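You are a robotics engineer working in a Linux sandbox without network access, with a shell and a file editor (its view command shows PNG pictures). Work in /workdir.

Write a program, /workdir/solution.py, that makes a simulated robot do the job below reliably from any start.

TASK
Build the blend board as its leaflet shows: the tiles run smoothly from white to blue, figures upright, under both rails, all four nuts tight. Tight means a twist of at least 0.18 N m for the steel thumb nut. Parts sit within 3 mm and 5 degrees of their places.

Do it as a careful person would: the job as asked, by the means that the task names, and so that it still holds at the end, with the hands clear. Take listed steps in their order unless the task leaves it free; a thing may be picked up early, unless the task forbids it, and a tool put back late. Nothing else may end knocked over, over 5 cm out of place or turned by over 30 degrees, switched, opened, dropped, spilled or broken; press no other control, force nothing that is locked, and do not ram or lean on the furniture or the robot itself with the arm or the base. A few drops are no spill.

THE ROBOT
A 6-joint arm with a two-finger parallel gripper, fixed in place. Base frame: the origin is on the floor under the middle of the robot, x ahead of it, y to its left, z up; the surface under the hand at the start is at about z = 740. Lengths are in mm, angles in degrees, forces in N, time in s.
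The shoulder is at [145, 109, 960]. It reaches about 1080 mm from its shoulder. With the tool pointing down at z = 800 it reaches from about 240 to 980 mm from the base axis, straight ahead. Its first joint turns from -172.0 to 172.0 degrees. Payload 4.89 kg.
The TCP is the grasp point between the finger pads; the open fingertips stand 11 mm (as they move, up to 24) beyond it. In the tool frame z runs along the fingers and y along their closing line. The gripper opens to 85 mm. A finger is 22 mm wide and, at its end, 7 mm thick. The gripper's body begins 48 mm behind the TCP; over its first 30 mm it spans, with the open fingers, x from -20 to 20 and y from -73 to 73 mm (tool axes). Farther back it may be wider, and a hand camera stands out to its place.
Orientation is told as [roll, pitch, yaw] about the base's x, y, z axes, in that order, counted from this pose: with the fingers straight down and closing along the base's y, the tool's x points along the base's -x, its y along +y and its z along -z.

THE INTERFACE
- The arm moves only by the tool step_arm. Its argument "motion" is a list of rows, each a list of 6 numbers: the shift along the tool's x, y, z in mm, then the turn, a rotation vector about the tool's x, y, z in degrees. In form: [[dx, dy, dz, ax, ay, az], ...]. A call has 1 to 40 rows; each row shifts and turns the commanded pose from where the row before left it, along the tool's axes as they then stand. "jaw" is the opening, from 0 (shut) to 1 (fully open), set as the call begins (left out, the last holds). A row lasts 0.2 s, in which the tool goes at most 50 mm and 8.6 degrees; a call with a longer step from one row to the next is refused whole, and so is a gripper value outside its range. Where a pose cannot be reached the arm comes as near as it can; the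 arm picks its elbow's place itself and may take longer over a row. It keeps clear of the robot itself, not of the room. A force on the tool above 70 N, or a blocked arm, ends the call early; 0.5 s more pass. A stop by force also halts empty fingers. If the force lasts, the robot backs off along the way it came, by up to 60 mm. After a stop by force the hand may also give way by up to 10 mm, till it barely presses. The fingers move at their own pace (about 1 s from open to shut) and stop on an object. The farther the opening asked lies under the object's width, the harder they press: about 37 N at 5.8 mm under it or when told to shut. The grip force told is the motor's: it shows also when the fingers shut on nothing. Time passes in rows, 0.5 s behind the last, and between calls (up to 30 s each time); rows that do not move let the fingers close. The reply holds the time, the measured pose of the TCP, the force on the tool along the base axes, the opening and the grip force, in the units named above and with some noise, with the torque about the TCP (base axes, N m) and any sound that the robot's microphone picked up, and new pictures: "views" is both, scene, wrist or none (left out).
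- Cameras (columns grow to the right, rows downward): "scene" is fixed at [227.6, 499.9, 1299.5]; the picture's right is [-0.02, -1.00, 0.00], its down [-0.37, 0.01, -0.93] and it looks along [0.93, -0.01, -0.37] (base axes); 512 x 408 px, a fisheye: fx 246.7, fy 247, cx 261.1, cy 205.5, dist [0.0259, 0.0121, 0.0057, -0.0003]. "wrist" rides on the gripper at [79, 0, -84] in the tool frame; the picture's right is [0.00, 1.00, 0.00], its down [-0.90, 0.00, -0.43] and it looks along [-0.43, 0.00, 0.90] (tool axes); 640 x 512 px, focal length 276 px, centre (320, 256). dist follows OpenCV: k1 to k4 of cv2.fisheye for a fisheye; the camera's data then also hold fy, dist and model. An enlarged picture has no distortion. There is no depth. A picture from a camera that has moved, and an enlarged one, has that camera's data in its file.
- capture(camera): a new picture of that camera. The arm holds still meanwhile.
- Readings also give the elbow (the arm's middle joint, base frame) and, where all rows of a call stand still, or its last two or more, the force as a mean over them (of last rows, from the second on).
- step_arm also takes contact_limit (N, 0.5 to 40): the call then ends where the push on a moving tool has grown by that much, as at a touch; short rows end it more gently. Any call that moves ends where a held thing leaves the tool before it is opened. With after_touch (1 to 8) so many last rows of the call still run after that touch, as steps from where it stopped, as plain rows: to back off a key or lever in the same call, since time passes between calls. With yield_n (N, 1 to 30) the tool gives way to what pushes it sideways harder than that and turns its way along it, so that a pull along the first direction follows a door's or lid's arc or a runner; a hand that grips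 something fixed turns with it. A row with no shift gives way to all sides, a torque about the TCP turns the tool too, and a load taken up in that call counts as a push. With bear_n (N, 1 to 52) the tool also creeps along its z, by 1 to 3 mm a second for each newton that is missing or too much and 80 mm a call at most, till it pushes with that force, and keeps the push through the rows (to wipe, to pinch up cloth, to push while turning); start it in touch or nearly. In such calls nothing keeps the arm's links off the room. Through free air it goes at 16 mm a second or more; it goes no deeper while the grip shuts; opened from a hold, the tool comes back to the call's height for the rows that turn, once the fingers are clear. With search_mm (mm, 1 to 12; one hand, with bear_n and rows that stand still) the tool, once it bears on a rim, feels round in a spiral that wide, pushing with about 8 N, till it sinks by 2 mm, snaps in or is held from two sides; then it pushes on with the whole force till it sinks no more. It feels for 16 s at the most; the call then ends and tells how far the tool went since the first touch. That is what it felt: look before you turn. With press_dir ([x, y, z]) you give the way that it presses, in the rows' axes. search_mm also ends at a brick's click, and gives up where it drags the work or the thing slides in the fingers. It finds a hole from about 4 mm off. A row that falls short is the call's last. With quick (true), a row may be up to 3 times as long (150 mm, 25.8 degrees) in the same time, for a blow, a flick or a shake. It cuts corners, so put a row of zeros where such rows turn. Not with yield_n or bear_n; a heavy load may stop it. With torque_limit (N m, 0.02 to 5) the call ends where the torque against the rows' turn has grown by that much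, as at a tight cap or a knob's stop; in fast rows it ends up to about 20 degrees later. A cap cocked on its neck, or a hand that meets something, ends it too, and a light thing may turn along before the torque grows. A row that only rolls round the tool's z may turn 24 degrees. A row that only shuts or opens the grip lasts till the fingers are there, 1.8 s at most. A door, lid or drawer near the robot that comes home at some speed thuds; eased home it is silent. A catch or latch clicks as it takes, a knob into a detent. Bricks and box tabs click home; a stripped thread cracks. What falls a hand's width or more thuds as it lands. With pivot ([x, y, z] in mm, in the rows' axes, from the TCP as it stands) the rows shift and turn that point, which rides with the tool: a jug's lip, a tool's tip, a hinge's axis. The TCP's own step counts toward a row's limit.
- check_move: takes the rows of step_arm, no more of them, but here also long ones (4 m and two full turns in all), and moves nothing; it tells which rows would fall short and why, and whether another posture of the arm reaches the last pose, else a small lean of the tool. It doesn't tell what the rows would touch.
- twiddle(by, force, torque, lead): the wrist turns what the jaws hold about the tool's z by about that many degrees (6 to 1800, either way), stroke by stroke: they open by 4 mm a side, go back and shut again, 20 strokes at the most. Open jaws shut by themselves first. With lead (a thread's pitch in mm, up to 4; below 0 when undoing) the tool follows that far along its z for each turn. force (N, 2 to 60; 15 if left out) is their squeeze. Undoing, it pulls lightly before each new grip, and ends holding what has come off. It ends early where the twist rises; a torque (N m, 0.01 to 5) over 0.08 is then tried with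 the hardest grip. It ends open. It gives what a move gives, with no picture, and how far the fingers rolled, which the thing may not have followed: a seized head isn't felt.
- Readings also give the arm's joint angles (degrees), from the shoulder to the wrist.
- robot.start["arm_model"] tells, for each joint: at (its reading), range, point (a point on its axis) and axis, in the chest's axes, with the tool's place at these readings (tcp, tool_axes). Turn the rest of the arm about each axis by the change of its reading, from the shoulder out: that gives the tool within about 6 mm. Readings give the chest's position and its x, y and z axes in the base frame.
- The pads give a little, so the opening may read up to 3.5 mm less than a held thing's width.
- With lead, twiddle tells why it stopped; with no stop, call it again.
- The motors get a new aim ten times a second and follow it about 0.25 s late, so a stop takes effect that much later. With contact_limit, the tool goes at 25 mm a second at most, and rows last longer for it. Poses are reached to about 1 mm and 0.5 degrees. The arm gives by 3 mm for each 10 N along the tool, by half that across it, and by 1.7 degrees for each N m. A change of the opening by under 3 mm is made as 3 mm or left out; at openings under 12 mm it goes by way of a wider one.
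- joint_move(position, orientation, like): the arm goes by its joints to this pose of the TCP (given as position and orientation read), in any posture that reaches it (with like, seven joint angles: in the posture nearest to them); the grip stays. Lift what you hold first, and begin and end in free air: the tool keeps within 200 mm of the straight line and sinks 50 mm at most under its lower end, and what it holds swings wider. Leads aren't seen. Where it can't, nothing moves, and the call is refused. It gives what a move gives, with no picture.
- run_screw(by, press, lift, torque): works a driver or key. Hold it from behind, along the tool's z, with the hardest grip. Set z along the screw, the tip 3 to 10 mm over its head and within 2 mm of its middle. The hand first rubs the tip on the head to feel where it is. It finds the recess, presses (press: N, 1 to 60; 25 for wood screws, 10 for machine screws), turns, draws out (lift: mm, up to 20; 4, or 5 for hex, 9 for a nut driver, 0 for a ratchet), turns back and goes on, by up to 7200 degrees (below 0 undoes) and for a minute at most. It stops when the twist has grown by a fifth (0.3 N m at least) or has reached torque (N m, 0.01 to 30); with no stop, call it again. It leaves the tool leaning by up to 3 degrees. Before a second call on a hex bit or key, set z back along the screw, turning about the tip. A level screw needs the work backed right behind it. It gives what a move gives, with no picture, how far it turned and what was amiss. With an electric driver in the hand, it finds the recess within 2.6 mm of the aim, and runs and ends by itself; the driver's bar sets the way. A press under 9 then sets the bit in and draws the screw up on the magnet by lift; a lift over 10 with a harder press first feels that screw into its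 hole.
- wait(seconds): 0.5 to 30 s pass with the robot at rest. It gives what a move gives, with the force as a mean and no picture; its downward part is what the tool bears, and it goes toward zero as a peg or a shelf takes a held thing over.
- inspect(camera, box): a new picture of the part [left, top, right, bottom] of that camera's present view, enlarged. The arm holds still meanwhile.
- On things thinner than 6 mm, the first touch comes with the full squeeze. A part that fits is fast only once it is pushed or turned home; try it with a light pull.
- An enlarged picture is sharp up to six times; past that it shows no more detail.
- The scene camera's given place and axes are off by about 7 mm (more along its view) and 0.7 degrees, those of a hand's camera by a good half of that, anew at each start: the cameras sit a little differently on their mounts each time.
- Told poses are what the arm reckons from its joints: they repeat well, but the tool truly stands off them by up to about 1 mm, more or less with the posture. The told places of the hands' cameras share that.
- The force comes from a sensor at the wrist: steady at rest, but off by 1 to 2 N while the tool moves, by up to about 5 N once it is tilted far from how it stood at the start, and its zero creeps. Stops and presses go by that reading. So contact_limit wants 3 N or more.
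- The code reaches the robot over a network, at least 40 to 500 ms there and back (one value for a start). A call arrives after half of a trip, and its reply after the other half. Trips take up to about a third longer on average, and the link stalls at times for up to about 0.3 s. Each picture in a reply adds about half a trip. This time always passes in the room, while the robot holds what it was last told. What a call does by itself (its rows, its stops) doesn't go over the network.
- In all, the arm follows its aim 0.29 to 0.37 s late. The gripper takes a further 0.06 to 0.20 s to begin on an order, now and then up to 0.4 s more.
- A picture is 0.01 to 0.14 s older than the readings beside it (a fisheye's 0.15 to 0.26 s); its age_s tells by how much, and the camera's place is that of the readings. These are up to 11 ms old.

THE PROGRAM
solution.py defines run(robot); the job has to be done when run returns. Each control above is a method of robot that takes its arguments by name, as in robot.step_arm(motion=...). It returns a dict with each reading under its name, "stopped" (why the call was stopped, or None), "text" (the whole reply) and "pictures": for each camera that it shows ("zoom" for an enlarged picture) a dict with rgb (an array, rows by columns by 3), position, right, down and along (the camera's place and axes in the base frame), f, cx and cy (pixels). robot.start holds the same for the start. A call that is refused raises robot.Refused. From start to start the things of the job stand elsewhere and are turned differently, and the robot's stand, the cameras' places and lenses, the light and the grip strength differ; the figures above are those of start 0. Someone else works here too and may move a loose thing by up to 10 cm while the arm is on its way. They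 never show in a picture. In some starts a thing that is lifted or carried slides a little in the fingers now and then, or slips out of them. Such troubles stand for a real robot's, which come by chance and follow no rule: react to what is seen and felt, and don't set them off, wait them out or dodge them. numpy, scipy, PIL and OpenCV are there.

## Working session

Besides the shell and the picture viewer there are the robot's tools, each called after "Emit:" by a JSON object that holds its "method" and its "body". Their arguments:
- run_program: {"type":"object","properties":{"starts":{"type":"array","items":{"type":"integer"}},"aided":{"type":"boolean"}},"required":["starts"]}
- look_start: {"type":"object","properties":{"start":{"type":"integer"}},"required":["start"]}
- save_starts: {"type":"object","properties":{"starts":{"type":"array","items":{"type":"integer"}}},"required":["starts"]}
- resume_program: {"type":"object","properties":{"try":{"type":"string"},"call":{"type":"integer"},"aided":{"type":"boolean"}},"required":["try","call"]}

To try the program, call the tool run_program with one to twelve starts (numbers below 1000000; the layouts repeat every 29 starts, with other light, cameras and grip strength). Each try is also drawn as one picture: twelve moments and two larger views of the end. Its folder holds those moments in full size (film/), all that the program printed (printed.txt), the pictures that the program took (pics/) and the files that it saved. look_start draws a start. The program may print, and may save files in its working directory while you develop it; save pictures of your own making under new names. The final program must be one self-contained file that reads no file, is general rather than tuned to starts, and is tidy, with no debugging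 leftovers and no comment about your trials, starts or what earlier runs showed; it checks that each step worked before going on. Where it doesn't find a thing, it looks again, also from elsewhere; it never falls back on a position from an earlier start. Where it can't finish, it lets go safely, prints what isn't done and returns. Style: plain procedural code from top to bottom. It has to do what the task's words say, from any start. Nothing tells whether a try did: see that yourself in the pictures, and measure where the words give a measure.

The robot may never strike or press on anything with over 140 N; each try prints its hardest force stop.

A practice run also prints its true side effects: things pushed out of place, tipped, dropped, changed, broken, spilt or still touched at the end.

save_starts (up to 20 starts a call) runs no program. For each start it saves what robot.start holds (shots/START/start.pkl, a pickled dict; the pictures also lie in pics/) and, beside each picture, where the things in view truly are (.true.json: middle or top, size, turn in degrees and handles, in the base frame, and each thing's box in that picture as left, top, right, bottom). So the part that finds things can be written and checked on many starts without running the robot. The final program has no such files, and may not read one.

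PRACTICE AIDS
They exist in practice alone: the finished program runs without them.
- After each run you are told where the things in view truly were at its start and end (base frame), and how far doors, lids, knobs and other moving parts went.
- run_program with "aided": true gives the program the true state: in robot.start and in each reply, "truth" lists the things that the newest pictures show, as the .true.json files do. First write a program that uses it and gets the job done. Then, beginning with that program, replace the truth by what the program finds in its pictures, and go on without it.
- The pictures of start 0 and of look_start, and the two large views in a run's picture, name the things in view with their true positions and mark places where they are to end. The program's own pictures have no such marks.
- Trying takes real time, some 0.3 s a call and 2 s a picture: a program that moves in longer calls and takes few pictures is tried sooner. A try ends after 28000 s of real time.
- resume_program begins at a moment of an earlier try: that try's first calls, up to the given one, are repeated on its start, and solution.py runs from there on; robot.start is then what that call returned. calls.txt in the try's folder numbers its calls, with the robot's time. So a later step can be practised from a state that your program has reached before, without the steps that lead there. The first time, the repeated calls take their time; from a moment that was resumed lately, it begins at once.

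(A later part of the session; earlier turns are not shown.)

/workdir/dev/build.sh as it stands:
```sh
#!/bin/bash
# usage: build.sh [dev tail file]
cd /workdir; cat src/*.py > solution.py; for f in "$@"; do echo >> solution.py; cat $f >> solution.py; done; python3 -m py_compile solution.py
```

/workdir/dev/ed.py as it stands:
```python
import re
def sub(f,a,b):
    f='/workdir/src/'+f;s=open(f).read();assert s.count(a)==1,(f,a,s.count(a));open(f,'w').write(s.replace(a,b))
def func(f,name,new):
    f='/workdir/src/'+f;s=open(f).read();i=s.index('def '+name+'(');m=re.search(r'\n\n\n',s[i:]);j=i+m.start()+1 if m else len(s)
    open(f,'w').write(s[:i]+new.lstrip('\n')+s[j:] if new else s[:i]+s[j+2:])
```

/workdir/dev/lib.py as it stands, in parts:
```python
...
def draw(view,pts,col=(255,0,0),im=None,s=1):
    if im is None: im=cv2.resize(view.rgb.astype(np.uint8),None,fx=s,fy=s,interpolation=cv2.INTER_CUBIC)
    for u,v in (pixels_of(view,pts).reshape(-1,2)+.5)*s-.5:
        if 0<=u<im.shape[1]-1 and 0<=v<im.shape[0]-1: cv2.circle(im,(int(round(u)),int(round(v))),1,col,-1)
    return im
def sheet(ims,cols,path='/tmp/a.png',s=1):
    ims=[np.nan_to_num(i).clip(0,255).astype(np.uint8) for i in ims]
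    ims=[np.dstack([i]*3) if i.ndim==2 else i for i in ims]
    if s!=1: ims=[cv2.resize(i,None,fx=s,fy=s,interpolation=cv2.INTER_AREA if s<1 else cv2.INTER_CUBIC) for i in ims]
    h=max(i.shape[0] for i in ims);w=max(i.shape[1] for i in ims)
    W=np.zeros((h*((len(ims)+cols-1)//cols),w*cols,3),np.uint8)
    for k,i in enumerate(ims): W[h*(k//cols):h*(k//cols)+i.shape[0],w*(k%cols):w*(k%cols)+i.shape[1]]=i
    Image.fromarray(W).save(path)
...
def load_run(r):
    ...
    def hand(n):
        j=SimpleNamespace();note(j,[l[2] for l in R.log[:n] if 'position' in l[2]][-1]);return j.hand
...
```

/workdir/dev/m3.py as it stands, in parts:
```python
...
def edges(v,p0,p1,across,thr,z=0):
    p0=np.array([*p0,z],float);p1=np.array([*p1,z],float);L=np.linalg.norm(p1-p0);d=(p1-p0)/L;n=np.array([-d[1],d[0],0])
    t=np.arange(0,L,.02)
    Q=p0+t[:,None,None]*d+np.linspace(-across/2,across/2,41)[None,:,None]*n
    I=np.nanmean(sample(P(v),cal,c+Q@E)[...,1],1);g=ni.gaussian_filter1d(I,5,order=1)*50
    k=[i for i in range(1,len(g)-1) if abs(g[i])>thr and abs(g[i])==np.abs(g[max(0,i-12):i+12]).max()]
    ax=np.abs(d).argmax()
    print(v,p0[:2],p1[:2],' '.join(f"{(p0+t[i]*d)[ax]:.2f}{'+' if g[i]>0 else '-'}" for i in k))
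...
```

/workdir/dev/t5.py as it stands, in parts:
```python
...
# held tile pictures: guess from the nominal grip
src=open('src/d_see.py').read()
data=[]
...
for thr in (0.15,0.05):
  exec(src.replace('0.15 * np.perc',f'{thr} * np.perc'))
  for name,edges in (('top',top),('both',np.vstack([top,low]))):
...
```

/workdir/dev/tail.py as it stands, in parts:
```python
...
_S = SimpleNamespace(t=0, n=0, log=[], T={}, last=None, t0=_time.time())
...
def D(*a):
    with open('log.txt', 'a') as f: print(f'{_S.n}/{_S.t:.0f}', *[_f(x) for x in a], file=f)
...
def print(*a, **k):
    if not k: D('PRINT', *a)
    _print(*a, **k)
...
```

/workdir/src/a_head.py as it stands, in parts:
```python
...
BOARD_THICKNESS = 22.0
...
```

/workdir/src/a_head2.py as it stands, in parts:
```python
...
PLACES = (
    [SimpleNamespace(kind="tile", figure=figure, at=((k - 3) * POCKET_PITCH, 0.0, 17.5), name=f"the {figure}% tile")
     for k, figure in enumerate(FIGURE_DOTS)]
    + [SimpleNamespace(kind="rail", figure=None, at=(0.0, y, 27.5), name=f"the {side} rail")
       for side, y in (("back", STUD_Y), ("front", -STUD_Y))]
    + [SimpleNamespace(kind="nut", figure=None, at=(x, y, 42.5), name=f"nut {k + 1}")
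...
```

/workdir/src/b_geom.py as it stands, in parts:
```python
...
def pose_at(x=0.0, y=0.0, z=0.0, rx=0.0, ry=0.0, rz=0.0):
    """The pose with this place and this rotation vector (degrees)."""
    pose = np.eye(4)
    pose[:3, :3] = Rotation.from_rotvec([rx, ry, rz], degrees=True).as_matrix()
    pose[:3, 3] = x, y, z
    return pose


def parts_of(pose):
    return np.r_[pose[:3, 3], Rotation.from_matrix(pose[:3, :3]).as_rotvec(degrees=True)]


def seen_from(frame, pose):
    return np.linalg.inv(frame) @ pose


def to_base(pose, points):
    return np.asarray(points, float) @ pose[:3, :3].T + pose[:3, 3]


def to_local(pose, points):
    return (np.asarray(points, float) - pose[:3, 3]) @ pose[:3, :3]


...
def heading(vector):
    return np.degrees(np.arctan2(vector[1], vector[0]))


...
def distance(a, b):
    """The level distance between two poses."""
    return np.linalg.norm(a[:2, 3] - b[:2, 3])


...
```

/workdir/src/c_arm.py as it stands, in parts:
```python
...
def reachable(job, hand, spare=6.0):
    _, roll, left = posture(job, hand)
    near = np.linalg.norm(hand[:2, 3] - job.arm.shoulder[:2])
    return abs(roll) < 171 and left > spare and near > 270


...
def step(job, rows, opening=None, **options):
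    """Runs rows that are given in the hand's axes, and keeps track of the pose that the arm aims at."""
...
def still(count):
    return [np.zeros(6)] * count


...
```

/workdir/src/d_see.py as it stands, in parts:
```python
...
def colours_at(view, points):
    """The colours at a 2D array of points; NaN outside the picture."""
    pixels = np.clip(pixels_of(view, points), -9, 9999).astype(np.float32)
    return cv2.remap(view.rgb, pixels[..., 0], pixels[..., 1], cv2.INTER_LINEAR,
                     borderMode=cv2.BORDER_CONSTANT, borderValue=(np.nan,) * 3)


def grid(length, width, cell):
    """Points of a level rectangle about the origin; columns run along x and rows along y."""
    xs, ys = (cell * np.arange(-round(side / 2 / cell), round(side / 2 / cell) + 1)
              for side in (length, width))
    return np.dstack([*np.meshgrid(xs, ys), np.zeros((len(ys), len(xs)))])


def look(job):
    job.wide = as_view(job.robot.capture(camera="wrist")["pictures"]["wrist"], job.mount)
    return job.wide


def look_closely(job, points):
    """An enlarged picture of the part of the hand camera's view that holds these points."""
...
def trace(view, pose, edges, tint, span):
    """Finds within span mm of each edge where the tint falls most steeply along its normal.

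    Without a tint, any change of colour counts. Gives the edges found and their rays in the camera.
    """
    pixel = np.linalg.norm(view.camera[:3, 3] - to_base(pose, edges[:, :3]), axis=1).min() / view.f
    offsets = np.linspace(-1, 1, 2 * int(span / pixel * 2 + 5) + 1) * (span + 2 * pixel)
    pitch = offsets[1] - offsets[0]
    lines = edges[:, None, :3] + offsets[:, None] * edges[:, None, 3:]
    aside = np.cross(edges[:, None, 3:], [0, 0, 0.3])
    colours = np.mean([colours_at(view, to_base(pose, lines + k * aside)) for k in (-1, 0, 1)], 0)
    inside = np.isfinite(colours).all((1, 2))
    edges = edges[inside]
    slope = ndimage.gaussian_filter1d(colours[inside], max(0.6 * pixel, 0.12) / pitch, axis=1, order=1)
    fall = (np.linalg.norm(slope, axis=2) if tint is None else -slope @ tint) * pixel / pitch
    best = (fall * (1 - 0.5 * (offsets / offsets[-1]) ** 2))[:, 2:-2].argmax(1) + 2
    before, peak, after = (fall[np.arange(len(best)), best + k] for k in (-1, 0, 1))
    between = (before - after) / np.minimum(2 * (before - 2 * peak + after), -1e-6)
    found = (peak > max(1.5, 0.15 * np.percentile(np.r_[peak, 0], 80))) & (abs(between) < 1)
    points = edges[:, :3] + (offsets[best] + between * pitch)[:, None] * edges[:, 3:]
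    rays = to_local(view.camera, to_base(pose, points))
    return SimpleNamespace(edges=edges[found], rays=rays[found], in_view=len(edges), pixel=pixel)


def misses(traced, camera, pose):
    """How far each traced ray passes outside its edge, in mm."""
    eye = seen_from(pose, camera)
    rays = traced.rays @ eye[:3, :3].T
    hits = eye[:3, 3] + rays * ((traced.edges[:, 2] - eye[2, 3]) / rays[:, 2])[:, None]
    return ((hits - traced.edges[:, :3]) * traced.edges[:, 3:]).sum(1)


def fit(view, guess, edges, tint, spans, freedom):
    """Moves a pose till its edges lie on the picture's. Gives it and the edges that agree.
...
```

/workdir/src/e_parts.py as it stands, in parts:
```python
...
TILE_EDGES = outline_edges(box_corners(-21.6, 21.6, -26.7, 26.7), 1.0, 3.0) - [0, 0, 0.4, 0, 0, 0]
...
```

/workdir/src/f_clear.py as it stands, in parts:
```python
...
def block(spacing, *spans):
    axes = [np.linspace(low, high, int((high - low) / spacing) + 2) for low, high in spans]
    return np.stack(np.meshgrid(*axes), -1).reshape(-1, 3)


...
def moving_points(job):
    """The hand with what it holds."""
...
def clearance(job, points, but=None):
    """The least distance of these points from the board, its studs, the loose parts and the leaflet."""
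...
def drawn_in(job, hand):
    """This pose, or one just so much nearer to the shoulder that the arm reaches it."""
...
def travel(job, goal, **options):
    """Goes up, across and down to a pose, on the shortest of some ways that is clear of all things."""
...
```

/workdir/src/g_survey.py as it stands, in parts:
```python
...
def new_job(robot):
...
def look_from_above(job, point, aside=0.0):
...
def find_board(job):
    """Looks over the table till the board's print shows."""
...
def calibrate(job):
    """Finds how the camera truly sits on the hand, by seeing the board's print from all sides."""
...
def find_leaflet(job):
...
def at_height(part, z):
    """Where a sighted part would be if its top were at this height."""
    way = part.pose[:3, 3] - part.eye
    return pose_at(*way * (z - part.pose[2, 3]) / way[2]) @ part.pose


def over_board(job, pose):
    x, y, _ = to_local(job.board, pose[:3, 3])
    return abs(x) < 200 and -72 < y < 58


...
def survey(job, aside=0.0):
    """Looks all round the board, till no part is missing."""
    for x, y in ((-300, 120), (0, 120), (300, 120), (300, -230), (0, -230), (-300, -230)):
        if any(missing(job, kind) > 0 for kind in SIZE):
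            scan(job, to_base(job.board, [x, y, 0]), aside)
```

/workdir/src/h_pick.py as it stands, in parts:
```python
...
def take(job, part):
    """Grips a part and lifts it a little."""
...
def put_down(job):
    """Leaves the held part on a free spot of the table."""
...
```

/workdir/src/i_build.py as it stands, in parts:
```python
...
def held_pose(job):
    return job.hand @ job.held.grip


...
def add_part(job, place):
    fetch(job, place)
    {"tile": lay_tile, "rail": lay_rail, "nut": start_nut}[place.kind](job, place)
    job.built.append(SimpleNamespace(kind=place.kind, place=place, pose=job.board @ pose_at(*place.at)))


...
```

```bash
cd /workdir; cat > dev/t1.py <<'E'
exec(open('dev/lib.py').read())
top=TILE_EDGES[abs(TILE_EDGES[:,0])>13]
ims=[]
for r,n in [('012_start3', 96), ('012_start4', 88), ('012_start8', 89), ('012_start8', 94), ('013_start16', 110),('012_start3',215)]:
    R=load_run(r);v=R.view(n);g=R.hand(n)@pose_at(z=-7.7)
    p,a=fit(v,g,top,None,(3,2,1,.5),(5,3,2,.5,5,1))
    print([l for l in R.lines if l.startswith(f'{n}/')])
    im=draw(v,to_base(g,top[::2,:3]),(255,255,0));ims.append(draw(v,to_base(p,top[:,:3]),im=im))
sheet(ims,3,s=.8)
E
python3 dev/t1.py
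```

```text
['96/173  grip [-0.21 0.02 0.10 -0.11 -0.28 0.05] 1.00 1', '96/173  dip 1.14 [-0.02 -0.58 0.40 -0.12 -0.33 -0.05] [0.30 -0.20 0.00]']
['88/163  grip [0.41 0.91 -0.33 0.10 0.43 0.15] 0.97 1']
['89/163  grip [1.40 0.92 -1.86 -0.00 1.09 -0.04] 1.00 1']
['94/172  grip [0.31 0.06 -0.03 -0.09 0.01 0.04] 0.93 1', '94/172  dip 1.14 [0.71 0.89 0.24 -0.19 -0.11 -0.19] [-0.50 -0.10 -0.10]']
['110/194  grip [1.53 -0.66 -0.01 0.06 -0.25 -0.00] 1.00 1']
['215/400  grip [0.11 0.30 -0.22 0.11 0.11 0.12] 1.00 1', '215/400  dip 1.27 [-0.21 0.22 -0.50 0.24 0.20 -0.05] [-0.30 -0.70 0.20]']
```

View /tmp/a.png

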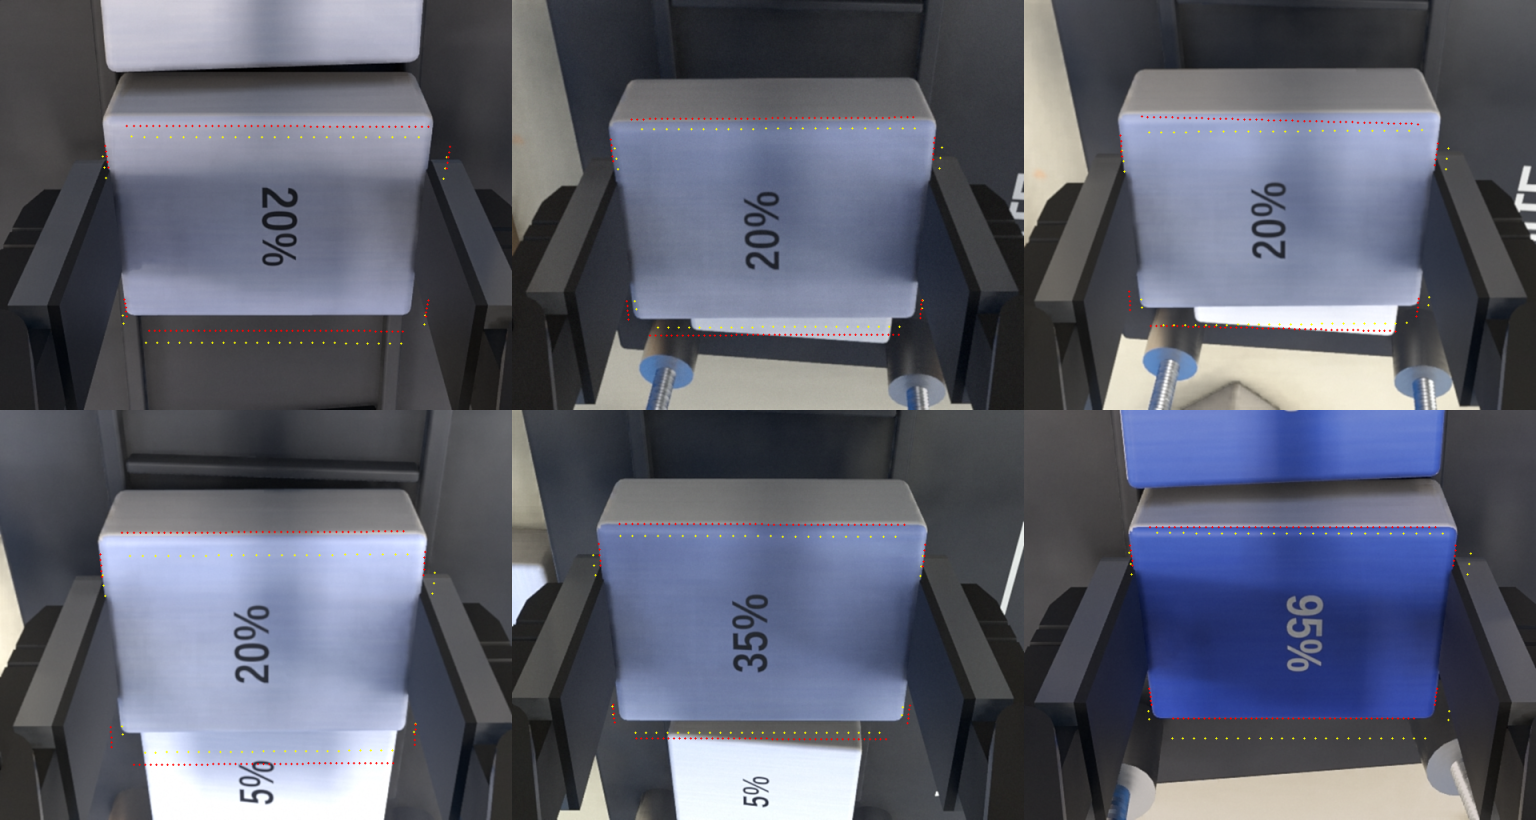

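```bash
cd /workdir; cat > dev/t1.py <<'E'
exec(open('dev/lib.py').read())
src=open('src/d_see.py').read()
top=TILE_EDGES[abs(TILE_EDGES[:,0])>13]
R=load_run('013_start17')
p,a=fit(R.view(66),R.hand(66)@pose_at(z=-7.7),top,None,(3,2,1,.5),(5,3,2,.5,5,1));grip=seen_from(R.hand(66),p);print(parts_of(grip),len(a)/len(top))
v=R.view(72);g=R.hand(72)@grip;ims=[]
for thr in (.15,.08,.04):
  exec(src.replace('0.15 * np.perc',f'{thr} * np.perc'))
  for spans in ((3,2,1,.5),(1,.5)):
    p,a=fit(v,g,top,None,spans,(5,3,2,.5,5,1));print(thr,spans,parts_of(seen_from(g,p)),len(a)/len(top))
t=trace(v,g,top,None,3)
print(np.c_[t.edges[:,:2],misses(t,v.camera,g)][::5].T)
print(colours_at(v,to_base(g,[[[x,5,-.4] for x in np.arange(-25,-18,.3)]]))[0].T.round())
E
python3 dev/t1.py; cat runs/01[23]*/log.txt | awk '$2=="take"{k=$3" "$4} $2=="grip"{print k, $(NF-1), $NF}' | sort -k3n | grep tile | head -20
```

```text
[ 0.76 -0.98 -8.16  0.41 -0.57  0.22] 0.9736842105263158
0.15 (3, 2, 1, 0.5) [ 0.46  0.21 -0.04 -0.14  0.48  0.05] 0.5877192982456141
0.15 (1, 0.5) [ 0.46  0.21 -0.04 -0.14  0.49  0.06] 0.5877192982456141
0.08 (3, 2, 1, 0.5) [ 0.31  0.21 -0.01 -0.12  0.16  0.11] 0.9649122807017544
0.08 (1, 0.5) [ 0.29  0.21 -0.01 -0.12  0.13  0.11] 0.9736842105263158
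0.04 (3, 2, 1, 0.5) [ 0.31  0.21 -0.01 -0.12  0.16  0.11] 0.9649122807017544
0.04 (1, 0.5) [ 0.29  0.21 -0.01 -0.12  0.13  0.11] 0.9736842105263158
[[-18.    14.    21.6   21.6   21.6   21.6   21.6   21.6   21.6   21.6   21.6   21.6   15.   -17.   -21.6  -21.6  -21.6  -21.6  -21.6  -21.6  -21.6  -21.6  -21.6 ]
 [-26.7  -26.7  -23.   -18.   -13.    -8.    -3.     2.     7.    12.    17.    22.    26.7   26.7   20.    15.    10.     5.     0.    -5.   -10.   -15.   -20.  ]
 [ -0.13  -0.25   0.28   0.29   0.31   0.28   0.21   0.2    0.22   0.23   0.12   0.11   0.16   0.2   -0.24  -0.21  -0.19  -0.15  -0.44  -0.8   -0.65  -0.36  -0.32]]
[[ 87.  89.  90.  92.  90.  90.  94.  94.  94.  93. 100. 101. 112. 123. 121. 124. 128. 133. 136. 137. 134. 134. 134. 135.]
 [ 86.  88.  89.  91.  89.  89.  93.  94.  94.  92.  99.  99. 110. 122. 122. 130. 134. 139. 143. 143. 142. 143. 141. 142.]
 [ 89.  91.  93.  95.  92.  92.  96.  97.  96.  94. 100. 101. 112. 125. 138. 151. 155. 161. 164. 166. 166. 168. 167. 168.]]
tile 5 0.64 9
tile 80 0.69 9
tile 5 0.75 9
tile 80 0.76 9
tile 65 0.78 9
tile 65 0.78 9
tile 65 0.81 9
tile 20 0.82 1
tile 35 0.82 1
tile 35 0.82 1
tile 65 0.82 1
tile 95 0.83 1
tile 20 0.84 1
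tile 20 0.86 1
tile 20 0.88 1
tile 20 0.88 1
tile 95 0.88 1
tile 20 0.89 1
tile 20 0.89 1
tile 20 0.89 1
```

```bash
cd /workdir; python3 - <<'E'
import sys;sys.path.insert(0,'dev')
from ed import *
sub('d_see.py','0.15 * np.perc','0.06 * np.perc')
func('d_see.py','fit','''
def fit_together(sights, guess, tint, spans, freedom):
    """Moves a pose till its edges lie on those of all pictures. Gives it and the edges that agree.

    sights pairs each view with the edges that it shows. freedom tells how far the guess may be
    off in each of its six parts (mm, degrees).
    """
    freedom, change = np.array(freedom, float), np.zeros(6)
    for span in spans:
        traces = [trace(view, guess @ pose_at(*change * freedom), edges, tint, span) for view, edges in sights]
        if sum(len(traced.edges) for traced in traces) < 12:
            return guess, np.zeros((0, 6))

        def errors(trial):
            pose = guess @ pose_at(*trial * freedom)
            miss = np.concatenate([misses(traced, view.camera, pose) / max(0.15 * span, 0.3 * traced.pixel, 0.1)
                                   for traced, (view, _) in zip(traces, sights)])
            return np.r_[0.5 * np.sign(miss) * np.sqrt(np.log1p(miss ** 2)), trial]

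        change = least_squares(errors, change, max_nfev=25).x
    best = guess @ pose_at(*change * freedom)
    return best, np.vstack([traced.edges[abs(misses(traced, view.camera, best)) < max(0.4, 0.8 * traced.pixel)]
                            for traced, (view, _) in zip(traces, sights)])


def fit(view, guess, edges, tint, spans, freedom):
    return fit_together([(view, edges)], guess, tint, spans, freedom)
''')
E
cat > src/g_z_fallen.py <<'E'


# ---------------------------------------------------------------- finding a fallen part

def watch(job, point):
    """Keeps a picture of the table round a point, to tell later what has changed there."""
    job.watched = SimpleNamespace(point=point, view=look_from_above(job, point))


def changed_places(job):
    """The middles of the patches that look different since the kept picture."""
    now = look_from_above(job, job.watched.point)
    points = to_base(pose_at(*job.watched.point[:2], job.table + 10), grid(900, 900, 2.0))
    old, new = (ndimage.gaussian_filter(np.log(colours_at(view, points) + 30), (0.7, 0.7, 0))
                for view in (job.watched.view, now))
    beyond = np.maximum(new - ndimage.maximum_filter(old, (5, 5, 1)), ndimage.minimum_filter(old, (5, 5, 1)) - new)
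    change = ndimage.gaussian_filter(np.nan_to_num(beyond).max(2).clip(0, 0.2), 4)
    labels, count = ndimage.label(change > 0.015)
    places = []
    for label in range(1, count + 1):
        middle = np.average(points[labels == label], axis=0, weights=change[labels == label])
        sighting = SimpleNamespace(pose=pose_at(*middle), eye=now.camera[:3, 3])
        on_board = at_height(sighting, job.table + BOARD_THICKNESS + 20)
        places.append(on_board if over_board(job, on_board) else sighting.pose)
        D(" changed", to_local(job.board, places[-1][:3, 3]), (labels == label).sum(), change[labels == label].max())  #D
    job.change = change  #D
    return places


def views_round(job, place, size):
    """Close, slanting pictures of a place from as many sides as the arm can look."""
    views, outward = [], heading(place[:3, 3] - job.arm.shoulder)
    for aside in (-150, -90, -30, 30, 90, 150):
        side = pose_at(*place[:3, 3], rz=outward + aside)
        for slant, lean in ((42, 10), (42, 25), (42, 40), (25, 0), (55, 50), (10, -10)):
            hand = side @ pose_at(ry=-lean)
            hand[:3, 3] = to_base(side @ pose_at(ry=-slant), [0, 0, 280]) - hand[:3, :3] @ job.camera[:3, 3]
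            if reachable(job, hand, 15) and clearance(job, to_base(hand, moving_points(job))) > 25:
                travel(job, hand, rest=3)
                views.append(look_closely(job, to_base(place, block(size, *[(-size / 2, size / 2)] * 3))))
                break
    return views
E
cat > dev/droptest.py <<'E'
DROP=0
def _run(robot):
    job = new_job(robot); robot.job = job; job.cases=[]
    find_board(job) and find_leaflet(job) and calibrate(job) and find_leaflet(job)
    survey(job)
    rng=np.random.default_rng(int(abs(job.board[0, 3]) * 1000))
    for i,place in enumerate(PLACES):
        try:
            if job.held: put_down(job)
            job.lost_at=None
            if i in (0,1,2): add_part(job, place); continue
            if i in (7,8): continue
            part=[p for p in job.loose if (p.kind,p.figure)==(place.kind,place.figure) and not over_board(job,p.pose)][0]
            if place.kind=='tile': at=[(-25,0),(90,-68),(-100,60),(170,0)][i-3]+rng.uniform(-8,8,2);z=rng.uniform(75,95)
            else: at=[(-100,-150),(-90,0),(0,-75),(240,-60)][i-9]+rng.uniform(-8,8,2);z=rng.uniform(45,80)
            goal=job.board@pose_at(*at,z)
            watch(job,(goal[:3,3]+part.pose[:3,3])/2)
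            take(job,part)
            hand=job.hand.copy();hand[:3,3]+=goal[:3,3]-held_pose(job)[:3,3]
            travel(job,drawn_in(job,hand))
            step(job,still(3),opening=job.held.width+8)
        except Setback as e:
            print(place.name, e)
            if 'fingers' in str(e) and not job.held:
                P=changed_places(job);n0=_S.n
                if P:
                    p=min(P,key=lambda p:distance(p,job.lost_at));views_round(job,p,90 if place.kind=='tile' else 70)
                    job.cases.append((place.kind,place.figure,p,n0,_S.n,list(job.loose),list(job.built)))
E
dev/build.sh dev/tail.py dev/droptest.py
```

```text
(no output)
```

Emit:
{"method": "run_program", "body": {"starts": [20,21,23,25,26], "aided": true}}

```text
start 20: the program ran to its end; ended at 699 s after 330 calls; force stops 0; side effects: none; picture: runs/014_start20/film.png
truly, at the start (base frame, mm): blend board middle [815.0, -39.0, 772.0], turned -90.0 degrees; canvas tile middle [976.0, -406.0, 749.0], turned -13.0 degrees; canvas tile middle [708.0, 221.0, 749.0], turned -83.0 degrees; canvas tile middle [832.0, -384.0, 749.0], turned -91.0 degrees; canvas tile middle [882.0, 246.0, 749.0], turned 125.0 degrees; canvas tile middle [493.0, -274.0, 749.0], turned -18.0 degrees; canvas tile middle [557.0, 274.0, 749.0], turned -34.0 degrees; canvas tile middle [985.0, 183.0, 749.0], turned 50.0 degrees; clamp rail middle [927.0, -103.0, 745.0], turned -93.0 degrees; clamp rail middle [637.0, -35.0, 745.0], turned 96.0 degrees; steel thumb nut middle [1073.0, 166.0, 747.0], turned 140.0 degrees; steel thumb nut middle [780.0, 212.0, 747.0], turned -114.0 degrees; steel thumb nut middle [873.0, -304.0, 747.0], turned 106.0 degrees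; steel thumb nut middle [666.0, -311.0, 747.0], turned -56.0 degrees
truly, at the end (base frame, mm): blend board middle [815.0, -39.0, 772.0], turned -90.0 degrees; canvas tile middle [821.0, 102.0, 771.0], turned -90.0 degrees; canvas tile middle [822.0, 55.0, 771.0], turned -90.0 degrees; canvas tile middle [822.0, 8.0, 771.0], turned -90.0 degrees; canvas tile middle [838.0, -82.0, 775.0], turned -92.0 degrees; canvas tile middle [733.0, -115.0, 760.0], turned 0.0 degrees; canvas tile middle [897.0, 63.0, 762.0], turned 55.0 degrees; canvas tile middle [823.0, -207.0, 775.0], turned 54.0 degrees; clamp rail middle [927.0, -103.0, 745.0], turned -93.0 degrees; clamp rail middle [634.0, -35.0, 745.0], turned 96.0 degrees; steel thumb nut middle [823.0, 52.0, 787.0], turned 132.0 degrees; steel thumb nut middle [665.0, -83.0, 747.0], turned 84.0 degrees; steel thumb nut middle [769.0, -280.0, 747.0], turned -63.0 degrees; small retarder jar middle [857.0, -486.0, 771.0], turned -90.0 degrees; small mist bottle middle [933.0, -486.0, 777.0], turned -90.0 degrees; blend board leaflet middle [1100.0, -94.0, 873.0], turned -96.0 degrees
the 50% tile the tile is not in the fingers
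the 65% tile the tile is not in the fingers
the 80% tile the tile is not in the fingers
the 95% tile the tile is not in the fingers
nut 1 the nut is not where it was
nut 2 the nut is not in the fingers
nut 3 the nut is not in the fingers
nut 4 the nut is not in the fingers

start 21: the program ran to its end; ended at 689 s after 308 calls; force stops 0; side effects: none; picture: runs/014_start21/film.png
truly, at the start (base frame, mm): blend board middle [831.0, -16.0, 772.0], turned -91.0 degrees; canvas tile middle [967.0, -338.0, 749.0], turned -44.0 degrees; canvas tile middle [754.0, 235.0, 749.0], turned -61.0 degrees; canvas tile middle [684.0, -355.0, 749.0], turned -16.0 degrees; canvas tile middle [712.0, 317.0, 749.0], turned -12.0 degrees; canvas tile middle [610.0, -254.0, 749.0], turned -42.0 degrees; canvas tile middle [525.0, 110.0, 749.0], turned -127.0 degrees; canvas tile middle [928.0, 241.0, 749.0], turned 44.0 degrees; clamp rail middle [936.0, -72.0, 745.0], turned -89.0 degrees; clamp rail middle [694.0, -13.0, 745.0], turned -89.0 degrees; steel thumb nut middle [530.0, 39.0, 747.0], turned -22.0 degrees; steel thumb nut middle [583.0, -94.0, 747.0], turned -25.0 degrees; steel thumb nut middle [789.0, -277.0, 747.0], turned 19.0 degrees; blue pot lid middle [705.0, -436.0, 746.0], turned -90.0 degrees
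truly, at the end (base frame, mm): blend board middle [831.0, -16.0, 772.0], turned -91.0 degrees; canvas tile middle [881.0, -318.0, 749.0], turned -52.0 degrees; canvas tile middle [840.0, 77.0, 771.0], turned -91.0 degrees; canvas tile middle [838.0, 31.0, 771.0], turned -91.0 degrees; canvas tile middle [838.0, -57.0, 774.0], turned 4.0 degrees; canvas tile middle [751.0, -81.0, 761.0], turned -1.0 degrees; canvas tile middle [575.0, 106.0, 749.0], turned -127.0 degrees; canvas tile middle [836.0, -180.0, 775.0], turned 44.0 degrees; clamp rail middle [936.0, -72.0, 745.0], turned -89.0 degrees; clamp rail middle [694.0, -13.0, 745.0], turned -89.0 degrees; steel thumb nut middle [777.0, -262.0, 747.0], turned -144.0 degrees; steel thumb nut middle [767.0, 5.0, 775.0], turned 6.0 degrees; steel thumb nut middle [840.0, 86.0, 787.0], turned -29.0 degrees; steel thumb nut middle [694.0, 79.0, 757.0], turned 12.0 degrees; small retarder jar middle [857.0, -436.0, 771.0], turned -90.0 degrees; small mist bottle middle [933.0, -436.0, 777.0], turned -90.0 degrees
the 5% tile the tile is not where it was
the 50% tile the tile is not in the fingers
the 65% tile the tile is not in the fingers
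the 80% tile the tile is not in the fingers
the 95% tile the tile is not in the fingers
nut 1 the nut is not in the fingers
nut 2 the nut is not in the fingers
nut 3 the nut is not in the fingers
nut 4 the nut is not in the fingers

start 23: the program ran to its end; ended at 822 s after 352 calls; force stops 0; side effects: none; picture: runs/014_start23/film.png
truly, at the start (base frame, mm): blend board middle [785.0, -78.0, 772.0], turned -90.0 degrees; canvas tile middle [537.0, -326.0, 749.0], turned -101.0 degrees; canvas tile middle [487.0, 180.0, 749.0], turned 68.0 degrees; canvas tile middle [924.0, -370.0, 749.0], turned -116.0 degrees; canvas tile middle [876.0, 245.0, 749.0], turned -66.0 degrees; canvas tile middle [732.0, -351.0, 749.0], turned 76.0 degrees; canvas tile middle [567.0, 230.0, 749.0], turned 13.0 degrees; canvas tile middle [742.0, 201.0, 749.0], turned 155.0 degrees; clamp rail middle [880.0, -60.0, 745.0], turned -90.0 degrees; clamp rail middle [678.0, -29.0, 745.0], turned -90.0 degrees; steel thumb nut middle [956.0, 196.0, 747.0], turned 7.0 degrees; steel thumb nut middle [578.0, 65.0, 747.0], turned 65.0 degrees; steel thumb nut middle [580.0, -183.0, 747.0], turned 125.0 degrees; steel thumb nut middle [765.0, -417.0, 747.0], turned -35.0 degrees
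truly, at the end (base frame, mm): blend board middle [785.0, -78.0, 772.0], turned -90.0 degrees; canvas tile middle [793.0, -79.0, 786.0], turned 0.0 degrees; canvas tile middle [729.0, -158.0, 772.0], turned 75.0 degrees; canvas tile middle [912.0, 10.0, 761.0], turned -180.0 degrees; canvas tile middle [780.0, -244.0, 781.0], turned -162.0 degrees; clamp rail middle [880.0, -60.0, 745.0], turned -90.0 degrees; clamp rail middle [678.0, -29.0, 745.0], turned -90.0 degrees; steel thumb nut middle [639.0, 20.0, 747.0], turned 9.0 degrees; steel thumb nut middle [729.0, -366.0, 747.0], turned -64.0 degrees; steel thumb nut middle [705.0, -77.0, 753.0], turned 88.0 degrees; small retarder jar middle [807.0, -486.0, 771.0], turned -90.0 degrees; white pot lid middle [731.0, -486.0, 746.0], turned -90.0 degrees; small mist bottle middle [883.0, -486.0, 777.0], turned -90.0 degrees; blue pot lid middle [655.0, -486.0, 746.0], turned -90.0 degrees; purple paint pot middle [731.0, -558.0, 762.0], turned -90.0 degrees; purple pot lid middle [807.0, -558.0, 746.0], turned -90.0 degrees
the 50% tile the tile is not in the fingers
the 65% tile the tile is not in the fingers
the 80% tile the tile is not in the fingers
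the 95% tile the tile is not in the fingers
nut 1 the nut is not in the fingers
nut 2 the nut is not in the fingers
nut 3 the nut is not in the fingers
nut 4 the nut is not in the fingers

start 25: the program ran to its end; ended at 712 s after 327 calls; force stops 0; side effects: none; picture: runs/014_start25/film.png
truly, at the start (base frame, mm): blend board middle [653.0, 238.0, 772.0], turned -88.0 degrees; canvas tile middle [505.0, -114.0, 749.0], turned 127.0 degrees; canvas tile middle [487.0, 372.0, 749.0], turned -9.0 degrees; canvas tile middle [461.0, 53.0, 749.0], turned 116.0 degrees; canvas tile middle [736.0, 582.0, 749.0], turned -51.0 degrees; canvas tile middle [719.0, -95.0, 749.0], turned 153.0 degrees; canvas tile middle [646.0, 531.0, 749.0], turned 101.0 degrees; canvas tile middle [476.0, 562.0, 749.0], turned 40.0 degrees; clamp rail middle [763.0, 166.0, 745.0], turned -91.0 degrees; clamp rail middle [550.0, 240.0, 745.0], turned -90.0 degrees; steel thumb nut middle [745.0, 510.0, 747.0], turned 131.0 degrees; steel thumb nut middle [501.0, 233.0, 747.0], turned -88.0 degrees; steel thumb nut middle [956.0, 50.0, 747.0], turned -71.0 degrees; steel thumb nut middle [634.0, -129.0, 747.0], turned 141.0 degrees
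truly, at the end (base frame, mm): blend board middle [653.0, 238.0, 772.0], turned -88.0 degrees; canvas tile middle [654.0, 380.0, 771.0], turned -87.0 degrees; canvas tile middle [421.0, 441.0, 749.0], turned 3.0 degrees; canvas tile middle [659.0, 286.0, 771.0], turned -88.0 degrees; canvas tile middle [661.0, 252.0, 784.0], turned -36.0 degrees; canvas tile middle [581.0, 146.0, 763.0], turned 180.0 degrees; canvas tile middle [816.0, 377.0, 749.0], turned -179.0 degrees; canvas tile middle [667.0, 64.0, 782.0], turned 50.0 degrees; clamp rail middle [763.0, 166.0, 745.0], turned -91.0 degrees; clamp rail middle [549.0, 240.0, 745.0], turned -90.0 degrees; steel thumb nut middle [508.0, 336.0, 747.0], turned 122.0 degrees; steel thumb nut middle [592.0, -41.0, 747.0], turned 53.0 degrees; steel thumb nut middle [660.0, 327.0, 769.0], turned -77.0 degrees; steel thumb nut middle [569.0, 263.0, 754.0], turned -69.0 degrees; blend board leaflet middle [958.0, 302.0, 873.0], turned -83.0 degrees; small mist bottle middle [783.0, -186.0, 777.0], turned -90.0 degrees
the 20% tile the tile is not where it was
the 50% tile the tile is not in the fingers
the 65% tile the tile is not in the fingers
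the 80% tile the tile is not in the fingers
the 95% tile the tile is not in the fingers
nut 1 the nut is not in the fingers
nut 2 the nut is not in the fingers
nut 3 the nut is not in the fingers
nut 4 the nut is not in the fingers

start 26: the program ran to its end; ended at 737 s after 332 calls; force stops 0; side effects: none; picture: runs/014_start26/film.png
truly, at the start (base frame, mm): blend board middle [661.0, 274.0, 772.0], turned -44.0 degrees; canvas tile middle [677.0, -91.0, 749.0], turned -90.0 degrees; canvas tile middle [328.0, 437.0, 749.0], turned -139.0 degrees; canvas tile middle [796.0, 11.0, 749.0], turned 38.0 degrees; canvas tile middle [450.0, 474.0, 749.0], turned 114.0 degrees; canvas tile middle [554.0, 101.0, 749.0], turned -172.0 degrees; canvas tile middle [627.0, 619.0, 749.0], turned -126.0 degrees; canvas tile middle [542.0, 513.0, 749.0], turned 6.0 degrees; clamp rail middle [747.0, 357.0, 745.0], turned -52.0 degrees; clamp rail middle [555.0, 229.0, 745.0], turned -46.0 degrees; steel thumb nut middle [382.0, 298.0, 747.0], turned 41.0 degrees; steel thumb nut middle [465.0, 105.0, 747.0], turned -62.0 degrees; steel thumb nut middle [653.0, 41.0, 747.0], turned 173.0 degrees
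truly, at the end (base frame, mm): blend board middle [661.0, 274.0, 772.0], turned -44.0 degrees; canvas tile middle [565.0, 377.0, 771.0], turned -44.0 degrees; canvas tile middle [598.0, 344.0, 771.0], turned -44.0 degrees; canvas tile middle [632.0, 311.0, 771.0], turned -44.0 degrees; canvas tile middle [631.0, 317.0, 789.0], turned 109.0 degrees; canvas tile middle [687.0, 165.0, 771.0], turned -174.0 degrees; canvas tile middle [634.0, 387.0, 772.0], turned -126.0 degrees; canvas tile middle [768.0, 172.0, 775.0], turned -11.0 degrees; clamp rail middle [747.0, 357.0, 745.0], turned -52.0 degrees; clamp rail middle [555.0, 229.0, 745.0], turned -46.0 degrees; steel thumb nut middle [797.0, 77.0, 747.0], turned 42.0 degrees; steel thumb nut middle [608.0, 208.0, 753.0], turned -35.0 degrees; steel thumb nut middle [487.0, 250.0, 747.0], turned 155.0 degrees; steel thumb nut middle [595.0, 338.0, 791.0], turned -178.0 degrees; small retarder jar middle [985.0, 15.0, 771.0], turned -45.0 degrees; white pot lid middle [931.0, -39.0, 746.0], turned -45.0 degrees
the 50% tile the tile is not in the fingers
the 65% tile the tile is not in the fingers
the 80% tile the tile is not in the fingers
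the 95% tile the tile is not in the fingers
nut 1 the nut is not in the fingers
nut 2 the nut is not in the fingers
nut 3 the nut is not in the fingers
nut 4 the nut is not in the fingers
```

```bash
cd /workdir; cat > dev/cases.py <<'E'
exec(open('dev/lib.py').read())
CASES=[]
for r in sorted(glob.glob('runs/014_*')):
    R=load_run(r)
    for kind,fig,p,n0,n1,loose,built in R.job.cases:
        T=[t for x in R.log[n0-1:n1] for t in x[2].get('truth',[]) if kind in t['name']]
        old=[t for x in R.log[:n0-4] for t in x[2].get('truth',[])]
        T=[t for t in T if not any(o['name']==t['name'] and np.linalg.norm(np.subtract(o['centre'],t['centre']))<3 for o in old)] or T
        t=min(T,key=lambda t:np.linalg.norm(np.array(t['centre'])-p[:3,3]))
        CASES.append(SimpleNamespace(R=R,kind=kind,fig=fig,p=p,ns=[n for n in R.pic if n0<n<=n1],n0=n0,t=t,loose=loose,built=built))
if __name__=='__main__' and len(sys.argv)>1:
  for i,c in enumerate(CASES):
    print(i,c.R.dir[-7:],c.kind,len(c.ns),c.t['tilt'],(c.t['centre']-c.p[:3,3]).round(),[' '.join(l.split(']')[-1].split()) for l in c.R.lines if l.startswith(f'{c.n0}/') and 'changed' in l])
E
python3 dev/cases.py 1
```

```text
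0 start20 tile 6 180 [ 66. -73.  -8.] ['76809 0.20', '3683 0.04', '2228 0.05', '33 0.02', '459 0.03', '106 0.02', '404 0.02', '188 0.03', '3553 0.05', '31 0.02', '2120 0.05', '5 0.02', '110 0.02', '2882 0.04', '904 0.04', '72 0.02', '153 0.03', '44 0.02', '135 0.02', '37 0.02', '125 0.02', '2 0.02']
1 start20 tile 6 38 [ 2. -2.  9.] ['8 0.02', '4 0.02', '91 0.03', '4 0.02', '1687 0.20', '2665 0.20', '26 0.02', '38 0.03']
2 start20 tile 6 90 [ 24.  73. -21.] ['67752 0.20', '2417 0.03', '1254 0.03', '37 0.02', '92 0.02', '8 0.02', '486 0.03', '69 0.02', '347 0.02', '763 0.02', '683 0.02', '99 0.02', '428 0.02', '716 0.03', '841 0.02', '498 0.03', '415 0.02', '22 0.02', '45 0.02', '48 0.02', '20 0.02', '1 0.02', '350 0.02', '30 0.02']
3 start20 tile 6 7 [59.  2. -8.] ['51985 0.20', '2 0.02', '390 0.02', '12 0.02', '3493 0.04', '1339 0.05', '19 0.02', '65 0.02', '103 0.02', '891 0.03', '49 0.02', '12031 0.04', '84 0.02', '210 0.03', '1401 0.03', '1 0.02', '30 0.02', '426 0.03', '25 0.02', '4 0.02', '374 0.02', '29 0.02', '67 0.02', '14 0.02', '884 0.03', '135 0.02', '48 0.02', '509 0.02', '107 0.02', '29 0.02', '97 0.02', '6 0.02', '103 0.02', '39 0.02', '41 0.02', '49 0.02', '812 0.03']
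4 start20 nut 6 0 [-5. -1.  4.] ['1428 0.03', '2260 0.04', '1013 0.04', '1925 0.03', '583 0.02', '216 0.02', '185 0.02', '2976 0.04', '3011 0.06', '190 0.02', '403 0.02', '9 0.02', '34 0.02', '42 0.02', '66 0.02', '981 0.03', '395 0.03', '37 0.02', '1934 0.03', '2001 0.16', '2327 0.04', '1922 0.03', '331 0.02', '226 0.02', '56019 0.19', '70 0.02']
5 start20 nut 6 0 [-14.  -8.  -4.] ['352 0.02', '19 0.02', '175 0.02', '9 0.02', '26 0.02', '6 0.02', '40 0.02', '12 0.02', '14527 0.02', '12 0.02', '247 0.02', '326 0.02', '600 0.16', '1295 0.02', '186 0.02', '37 0.02', '71 0.02', '50 0.02', '272 0.02', '829 0.02', '1266 0.15', '13 0.02', '68 0.02', '61 0.02', '250 0.02', '154 0.02', '50 0.02', '2 0.02', '1609 0.02', '6543 0.02', '29 0.02']
6 start20 nut 6 0 [-62. -59. -36.] ['56501 0.18', '136 0.02', '290 0.02', '105 0.02', '155 0.02', '20 0.02', '129 0.02', '60 0.02', '21 0.02', '121 0.03', '104 0.02', '15 0.02', '94 0.02', '173 0.02', '8 0.02', '180 0.02', '7 0.02', '92 0.02', '6 0.02', '144 0.02', '330 0.02', '4 0.02', '4 0.02', '491 0.02', '379 0.02', '26 0.02', '731 0.03', '106 0.02', '2212 0.03', '73 0.02', '74 0.02', '407 0.02', '1287 0.02', '20 0.02', '324 0.02', '757 0.03', '12 0.02']
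7 start21 tile 6 175 [-24. -86.  -8.] ['2592 0.03', '1 0.02', '2761 0.03', '246 0.02', '29 0.02', '19 0.02', '1005 0.03', '16 0.02', '1110 0.02', '15 0.02', '77 0.02', '31 0.02', '49 0.02', '415 0.02', '3003 0.20', '54099 0.20', '137 0.03', '130 0.02', '1522 0.03', '14 0.02', '20 0.02', '38 0.02', '348 0.02', '33 0.02', '73 0.02', '18 0.02', '1040 0.03', '95 0.02', '28 0.02', '35 0.02', '2691 0.04', '685 0.03', '598 0.03', '23 0.02', '85 0.02', '86 0.02', '922 0.08']
8 start21 tile 6 43 [-50. 145.  11.] ['127599 0.20']
9 start21 tile 6 0 [-240.  -22.  -33.] ['125330 0.20', '2145 0.06']
10 start21 tile 2 0 [-183. -228.   25.] ['134693 0.20']
11 start21 nut 6 0 [-44.  66.   7.] ['107330 0.18', '80 0.02', '530 0.03', '2 0.02', '2648 0.04']
12 start21 nut 6 0 [-1.  3.  5.] ['45526 0.03', '93 0.02', '2 0.02', '14 0.02', '120 0.02', '930 0.03', '20 0.02', '77 0.02', '602 0.02', '56 0.02', '35 0.02', '26 0.02', '58 0.02', '63 0.02', '286 0.03', '382 0.03', '1382 0.03', '68 0.02', '6 0.02', '85 0.02', '1029 0.17', '58 0.02', '151 0.02', '31 0.02', '31 0.02', '120 0.02', '645 0.02', '236 0.02', '476 0.02', '28 0.02', '33 0.02', '3974 0.03', '375 0.02', '477 0.02', '101 0.02']
13 start21 nut 6 90 [-16.   0.  25.] ['76012 0.08', '130 0.03', '2 0.02', '485 0.02', '583 0.03', '1 0.02', '131 0.02', '604 0.03', '317 0.03', '9530 0.04', '220 0.02', '196 0.02', '39 0.02', '124 0.02', '511 0.02', '219 0.03', '299 0.02', '569 0.03', '7 0.02', '185 0.02', '573 0.12', '642 0.04', '61 0.02', '217 0.03', '121 0.03', '121 0.02', '9 0.02', '54 0.02', '38 0.02', '181 0.02', '191 0.02', '33 0.02', '1173 0.03']
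14 start21 nut 6 0 [ -6. -62.  -3.] ['122809 0.18', '197 0.03', '159 0.02', '8 0.02']
15 start23 tile 6 88 [-2.  3.  3.] ['1732 0.19', '44 0.02', '37 0.02', '2499 0.20']
16 start23 tile 6 5 [  6.   2. -11.] ['2422 0.19', '2013 0.20']
17 start23 tile 6 144 [  51. -161.   10.] ['133605 0.20']
18 start23 tile 6 22 [-130. -221.   30.] ['133604 0.20']
19 start23 nut 6 0 [-20.  -4.  -4.] ['457 0.02', '856 0.02', '3980 0.02', '1 0.02', '9 0.02', '119 0.02', '60 0.02', '36 0.02', '1836 0.02', '1423 0.02', '549 0.11', '90 0.02', '19 0.02', '13 0.02', '10386 0.02', '46 0.02', '585 0.14', '31 0.02', '81 0.02', '10 0.02', '7478 0.02', '36 0.02', '85 0.02', '201 0.02', '91 0.02', '693 0.02', '75 0.02', '24 0.02', '2 0.02', '75 0.02', '311 0.02', '24 0.02', '67 0.02', '80 0.02', '490 0.02', '222 0.02', '141 0.02', '32 0.02', '86 0.02', '33 0.02']
20 start23 nut 6 0 [-4. -1.  4.] ['28 0.02', '43 0.02', '548 0.02', '371 0.02', '19 0.02', '147 0.03', '17806 0.03', '615 0.16', '144 0.03', '1388 0.03', '1471 0.02', '75 0.02', '15 0.02', '1606 0.02', '2089 0.02', '53 0.02', '951 0.19', '55 0.02', '54 0.02', '1480 0.02', '22 0.02', '2395 0.07', '83 0.02', '1101 0.02', '3 0.02', '26 0.02']
21 start23 nut 6 90 [ 5. -1.  2.] ['36092 0.03', '115 0.02', '6 0.02', '31 0.02', '3569 0.03', '6 0.02', '43 0.02', '90 0.02', '49 0.02', '271 0.02', '79 0.02', '17 0.02', '66 0.02', '42 0.02', '34 0.02', '9 0.02', '534 0.03', '758 0.02', '1060 0.17', '12 0.02', '10 0.02', '302 0.02', '1065 0.04', '20615 0.03', '49 0.02', '48 0.02']
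22 start23 nut 6 180 [   9. -116.  -36.] ['84154 0.19', '284 0.04', '203 0.03', '96 0.04', '3 0.02', '3855 0.04', '52 0.02', '106 0.02', '190 0.02', '897 0.03', '11 0.02', '220 0.02', '113 0.02', '75 0.02', '6 0.02', '10 0.02', '149 0.02', '154 0.02', '217 0.03', '631 0.04', '215 0.03', '16 0.02', '1384 0.03', '164 0.03', '48 0.02', '442 0.02', '53 0.02', '118 0.02']
23 start25 tile 6 25 [2. 1. 2.] ['8519 0.03', '4237 0.03', '2075 0.03', '3043 0.03', '10 0.02', '1759 0.20', '100 0.02', '154 0.02', '63 0.02', '55138 0.20', '149 0.02', '256 0.02', '633 0.02', '2612 0.03', '62 0.02', '70 0.02', '63 0.02', '40 0.02']
24 start25 tile 6 49 [-222.  142.   13.] ['132471 0.20']
25 start25 tile 6 180 [126.  35. -33.] ['100310 0.20', '952 0.03', '17 0.02', '12 0.02', '111 0.02', '895 0.03', '58 0.02', '226 0.02', '105 0.02', '9 0.02']
26 start25 tile 6 15 [ 167. -167.   32.] ['108258 0.20', '39 0.02', '690 0.03', '126 0.02', '28 0.02', '17 0.02', '645 0.04', '53 0.02']
27 start25 nut 6 0 [-131.  -42.  -35.] ['1448 0.03', '2042 0.03', '1049 0.03', '24 0.02', '387 0.02', '4326 0.04', '65586 0.17', '927 0.03', '35 0.02', '114 0.02', '68 0.03', '140 0.03', '86 0.02', '1827 0.03', '243 0.02', '541 0.13', '22 0.02']
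28 start25 nut 6 0 [ -2.   4. -13.] ['21 0.02', '42686 0.20', '624 0.17']
29 start25 nut 6 141 [-191.  226.    4.] ['131509 0.19']
30 start25 nut 6 180 [ -72. -159.  -35.] ['127411 0.17', '845 0.07']
31 start26 tile 6 0 [-4. -8.  7.] ['1587 0.12', '14 0.02', '2548 0.20', '20 0.02', '37 0.03', '15 0.02', '114 0.02', '28 0.02']
32 start26 tile 6 0 [-5. -1. 21.] ['27100 0.02', '524 0.03', '44 0.02', '8 0.02', '324 0.03', '14 0.02', '394 0.03', '46 0.02', '114 0.02', '4066 0.20', '28 0.02', '35 0.02', '3264 0.02', '1924 0.19', '60 0.02', '19 0.02', '241 0.02', '325 0.02', '35 0.02', '416 0.02', '45 0.02', '1401 0.02', '481 0.02', '35 0.02', '626 0.02', '19 0.02', '11 0.02', '61 0.02', '68 0.02', '19 0.02', '90 0.02', '59 0.02', '30 0.02', '168 0.03', '309 0.03', '475 0.04', '129 0.02', '79 0.02', '118 0.02', '7 0.02', '28 0.02']
33 start26 tile 2 9 [ -98. -225.   22.] ['129579 0.20']
34 start26 tile 6 0 [-97.  48.  25.] ['84 0.02', '21601 0.20', '148 0.02', '38 0.02', '153 0.02', '387 0.02', '656 0.02', '410 0.02', '61 0.02', '72 0.02', '55 0.02', '38 0.02', '181 0.03', '2158 0.03', '64 0.02', '36 0.02', '18 0.02', '36 0.02', '5171 0.03', '82 0.02', '70 0.02', '198 0.02', '23 0.02', '20105 0.20', '27 0.02', '133 0.03', '22 0.02', '372 0.02', '2606 0.04', '209 0.03', '69 0.02', '220 0.02', '529 0.04', '1542 0.03', '49 0.02', '402 0.02', '259 0.03', '133 0.03', '2448 0.04', '191 0.02', '331 0.03', '229 0.02', '143 0.02', '46 0.02', '3 0.02', '20 0.02', '22 0.02', '2 0.02', '371 0.03', '14 0.02', '416 0.03', '40 0.02', '8 0.02']
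35 start26 nut 6 0 [-16.  -2.  -3.] ['18 0.02', '6 0.02', '875 0.16', '234 0.06']
36 start26 nut 6 46 [-6. -7.  9.] ['47564 0.04', '98 0.02', '116 0.02', '73 0.02', '181 0.04', '231 0.03', '108 0.02', '8 0.02', '264 0.03', '138 0.03', '125 0.02', '64 0.02', '35 0.02', '833 0.03', '367 0.02', '77 0.02', '38 0.02', '1 0.02', '93 0.02', '50 0.02', '175 0.02', '71 0.02', '1121 0.03', '83 0.02', '1313 0.18', '65 0.02', '2267 0.04', '12926 0.04', '73 0.02', '1314 0.03', '17 0.02', '46 0.02', '1526 0.04', '997 0.03', '92 0.02', '1306 0.04', '430 0.03', '406 0.03', '1192 0.04', '309 0.03', '136 0.04', '32 0.02', '16 0.02']
37 start26 nut 6 151 [2. 6. 3.] ['68561 0.06', '1214 0.02', '98 0.02', '118 0.02', '180 0.02', '113 0.02', '35 0.02', '920 0.03', '27 0.02', '100 0.02', '1086 0.15', '146 0.02', '103 0.02', '30 0.02', '143 0.02', '63 0.02', '32 0.02', '19 0.02', '2698 0.03', '133 0.02', '3 0.02', '139 0.02', '45 0.02', '460 0.02', '431 0.03', '12 0.02', '51 0.02', '32 0.02', '66 0.02', '2567 0.04', '406 0.02', '186 0.02', '716 0.03', '43 0.02', '56 0.02', '224 0.02', '35 0.02']
38 start26 nut 6 0 [ 1. -2. -3.] ['32 0.02', '40 0.02', '26 0.02', '1012 0.19', '220 0.04', '76 0.02', '13 0.02', '41 0.02', '275 0.04', '31 0.02', '4 0.02', '109 0.02', '33 0.02']
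```

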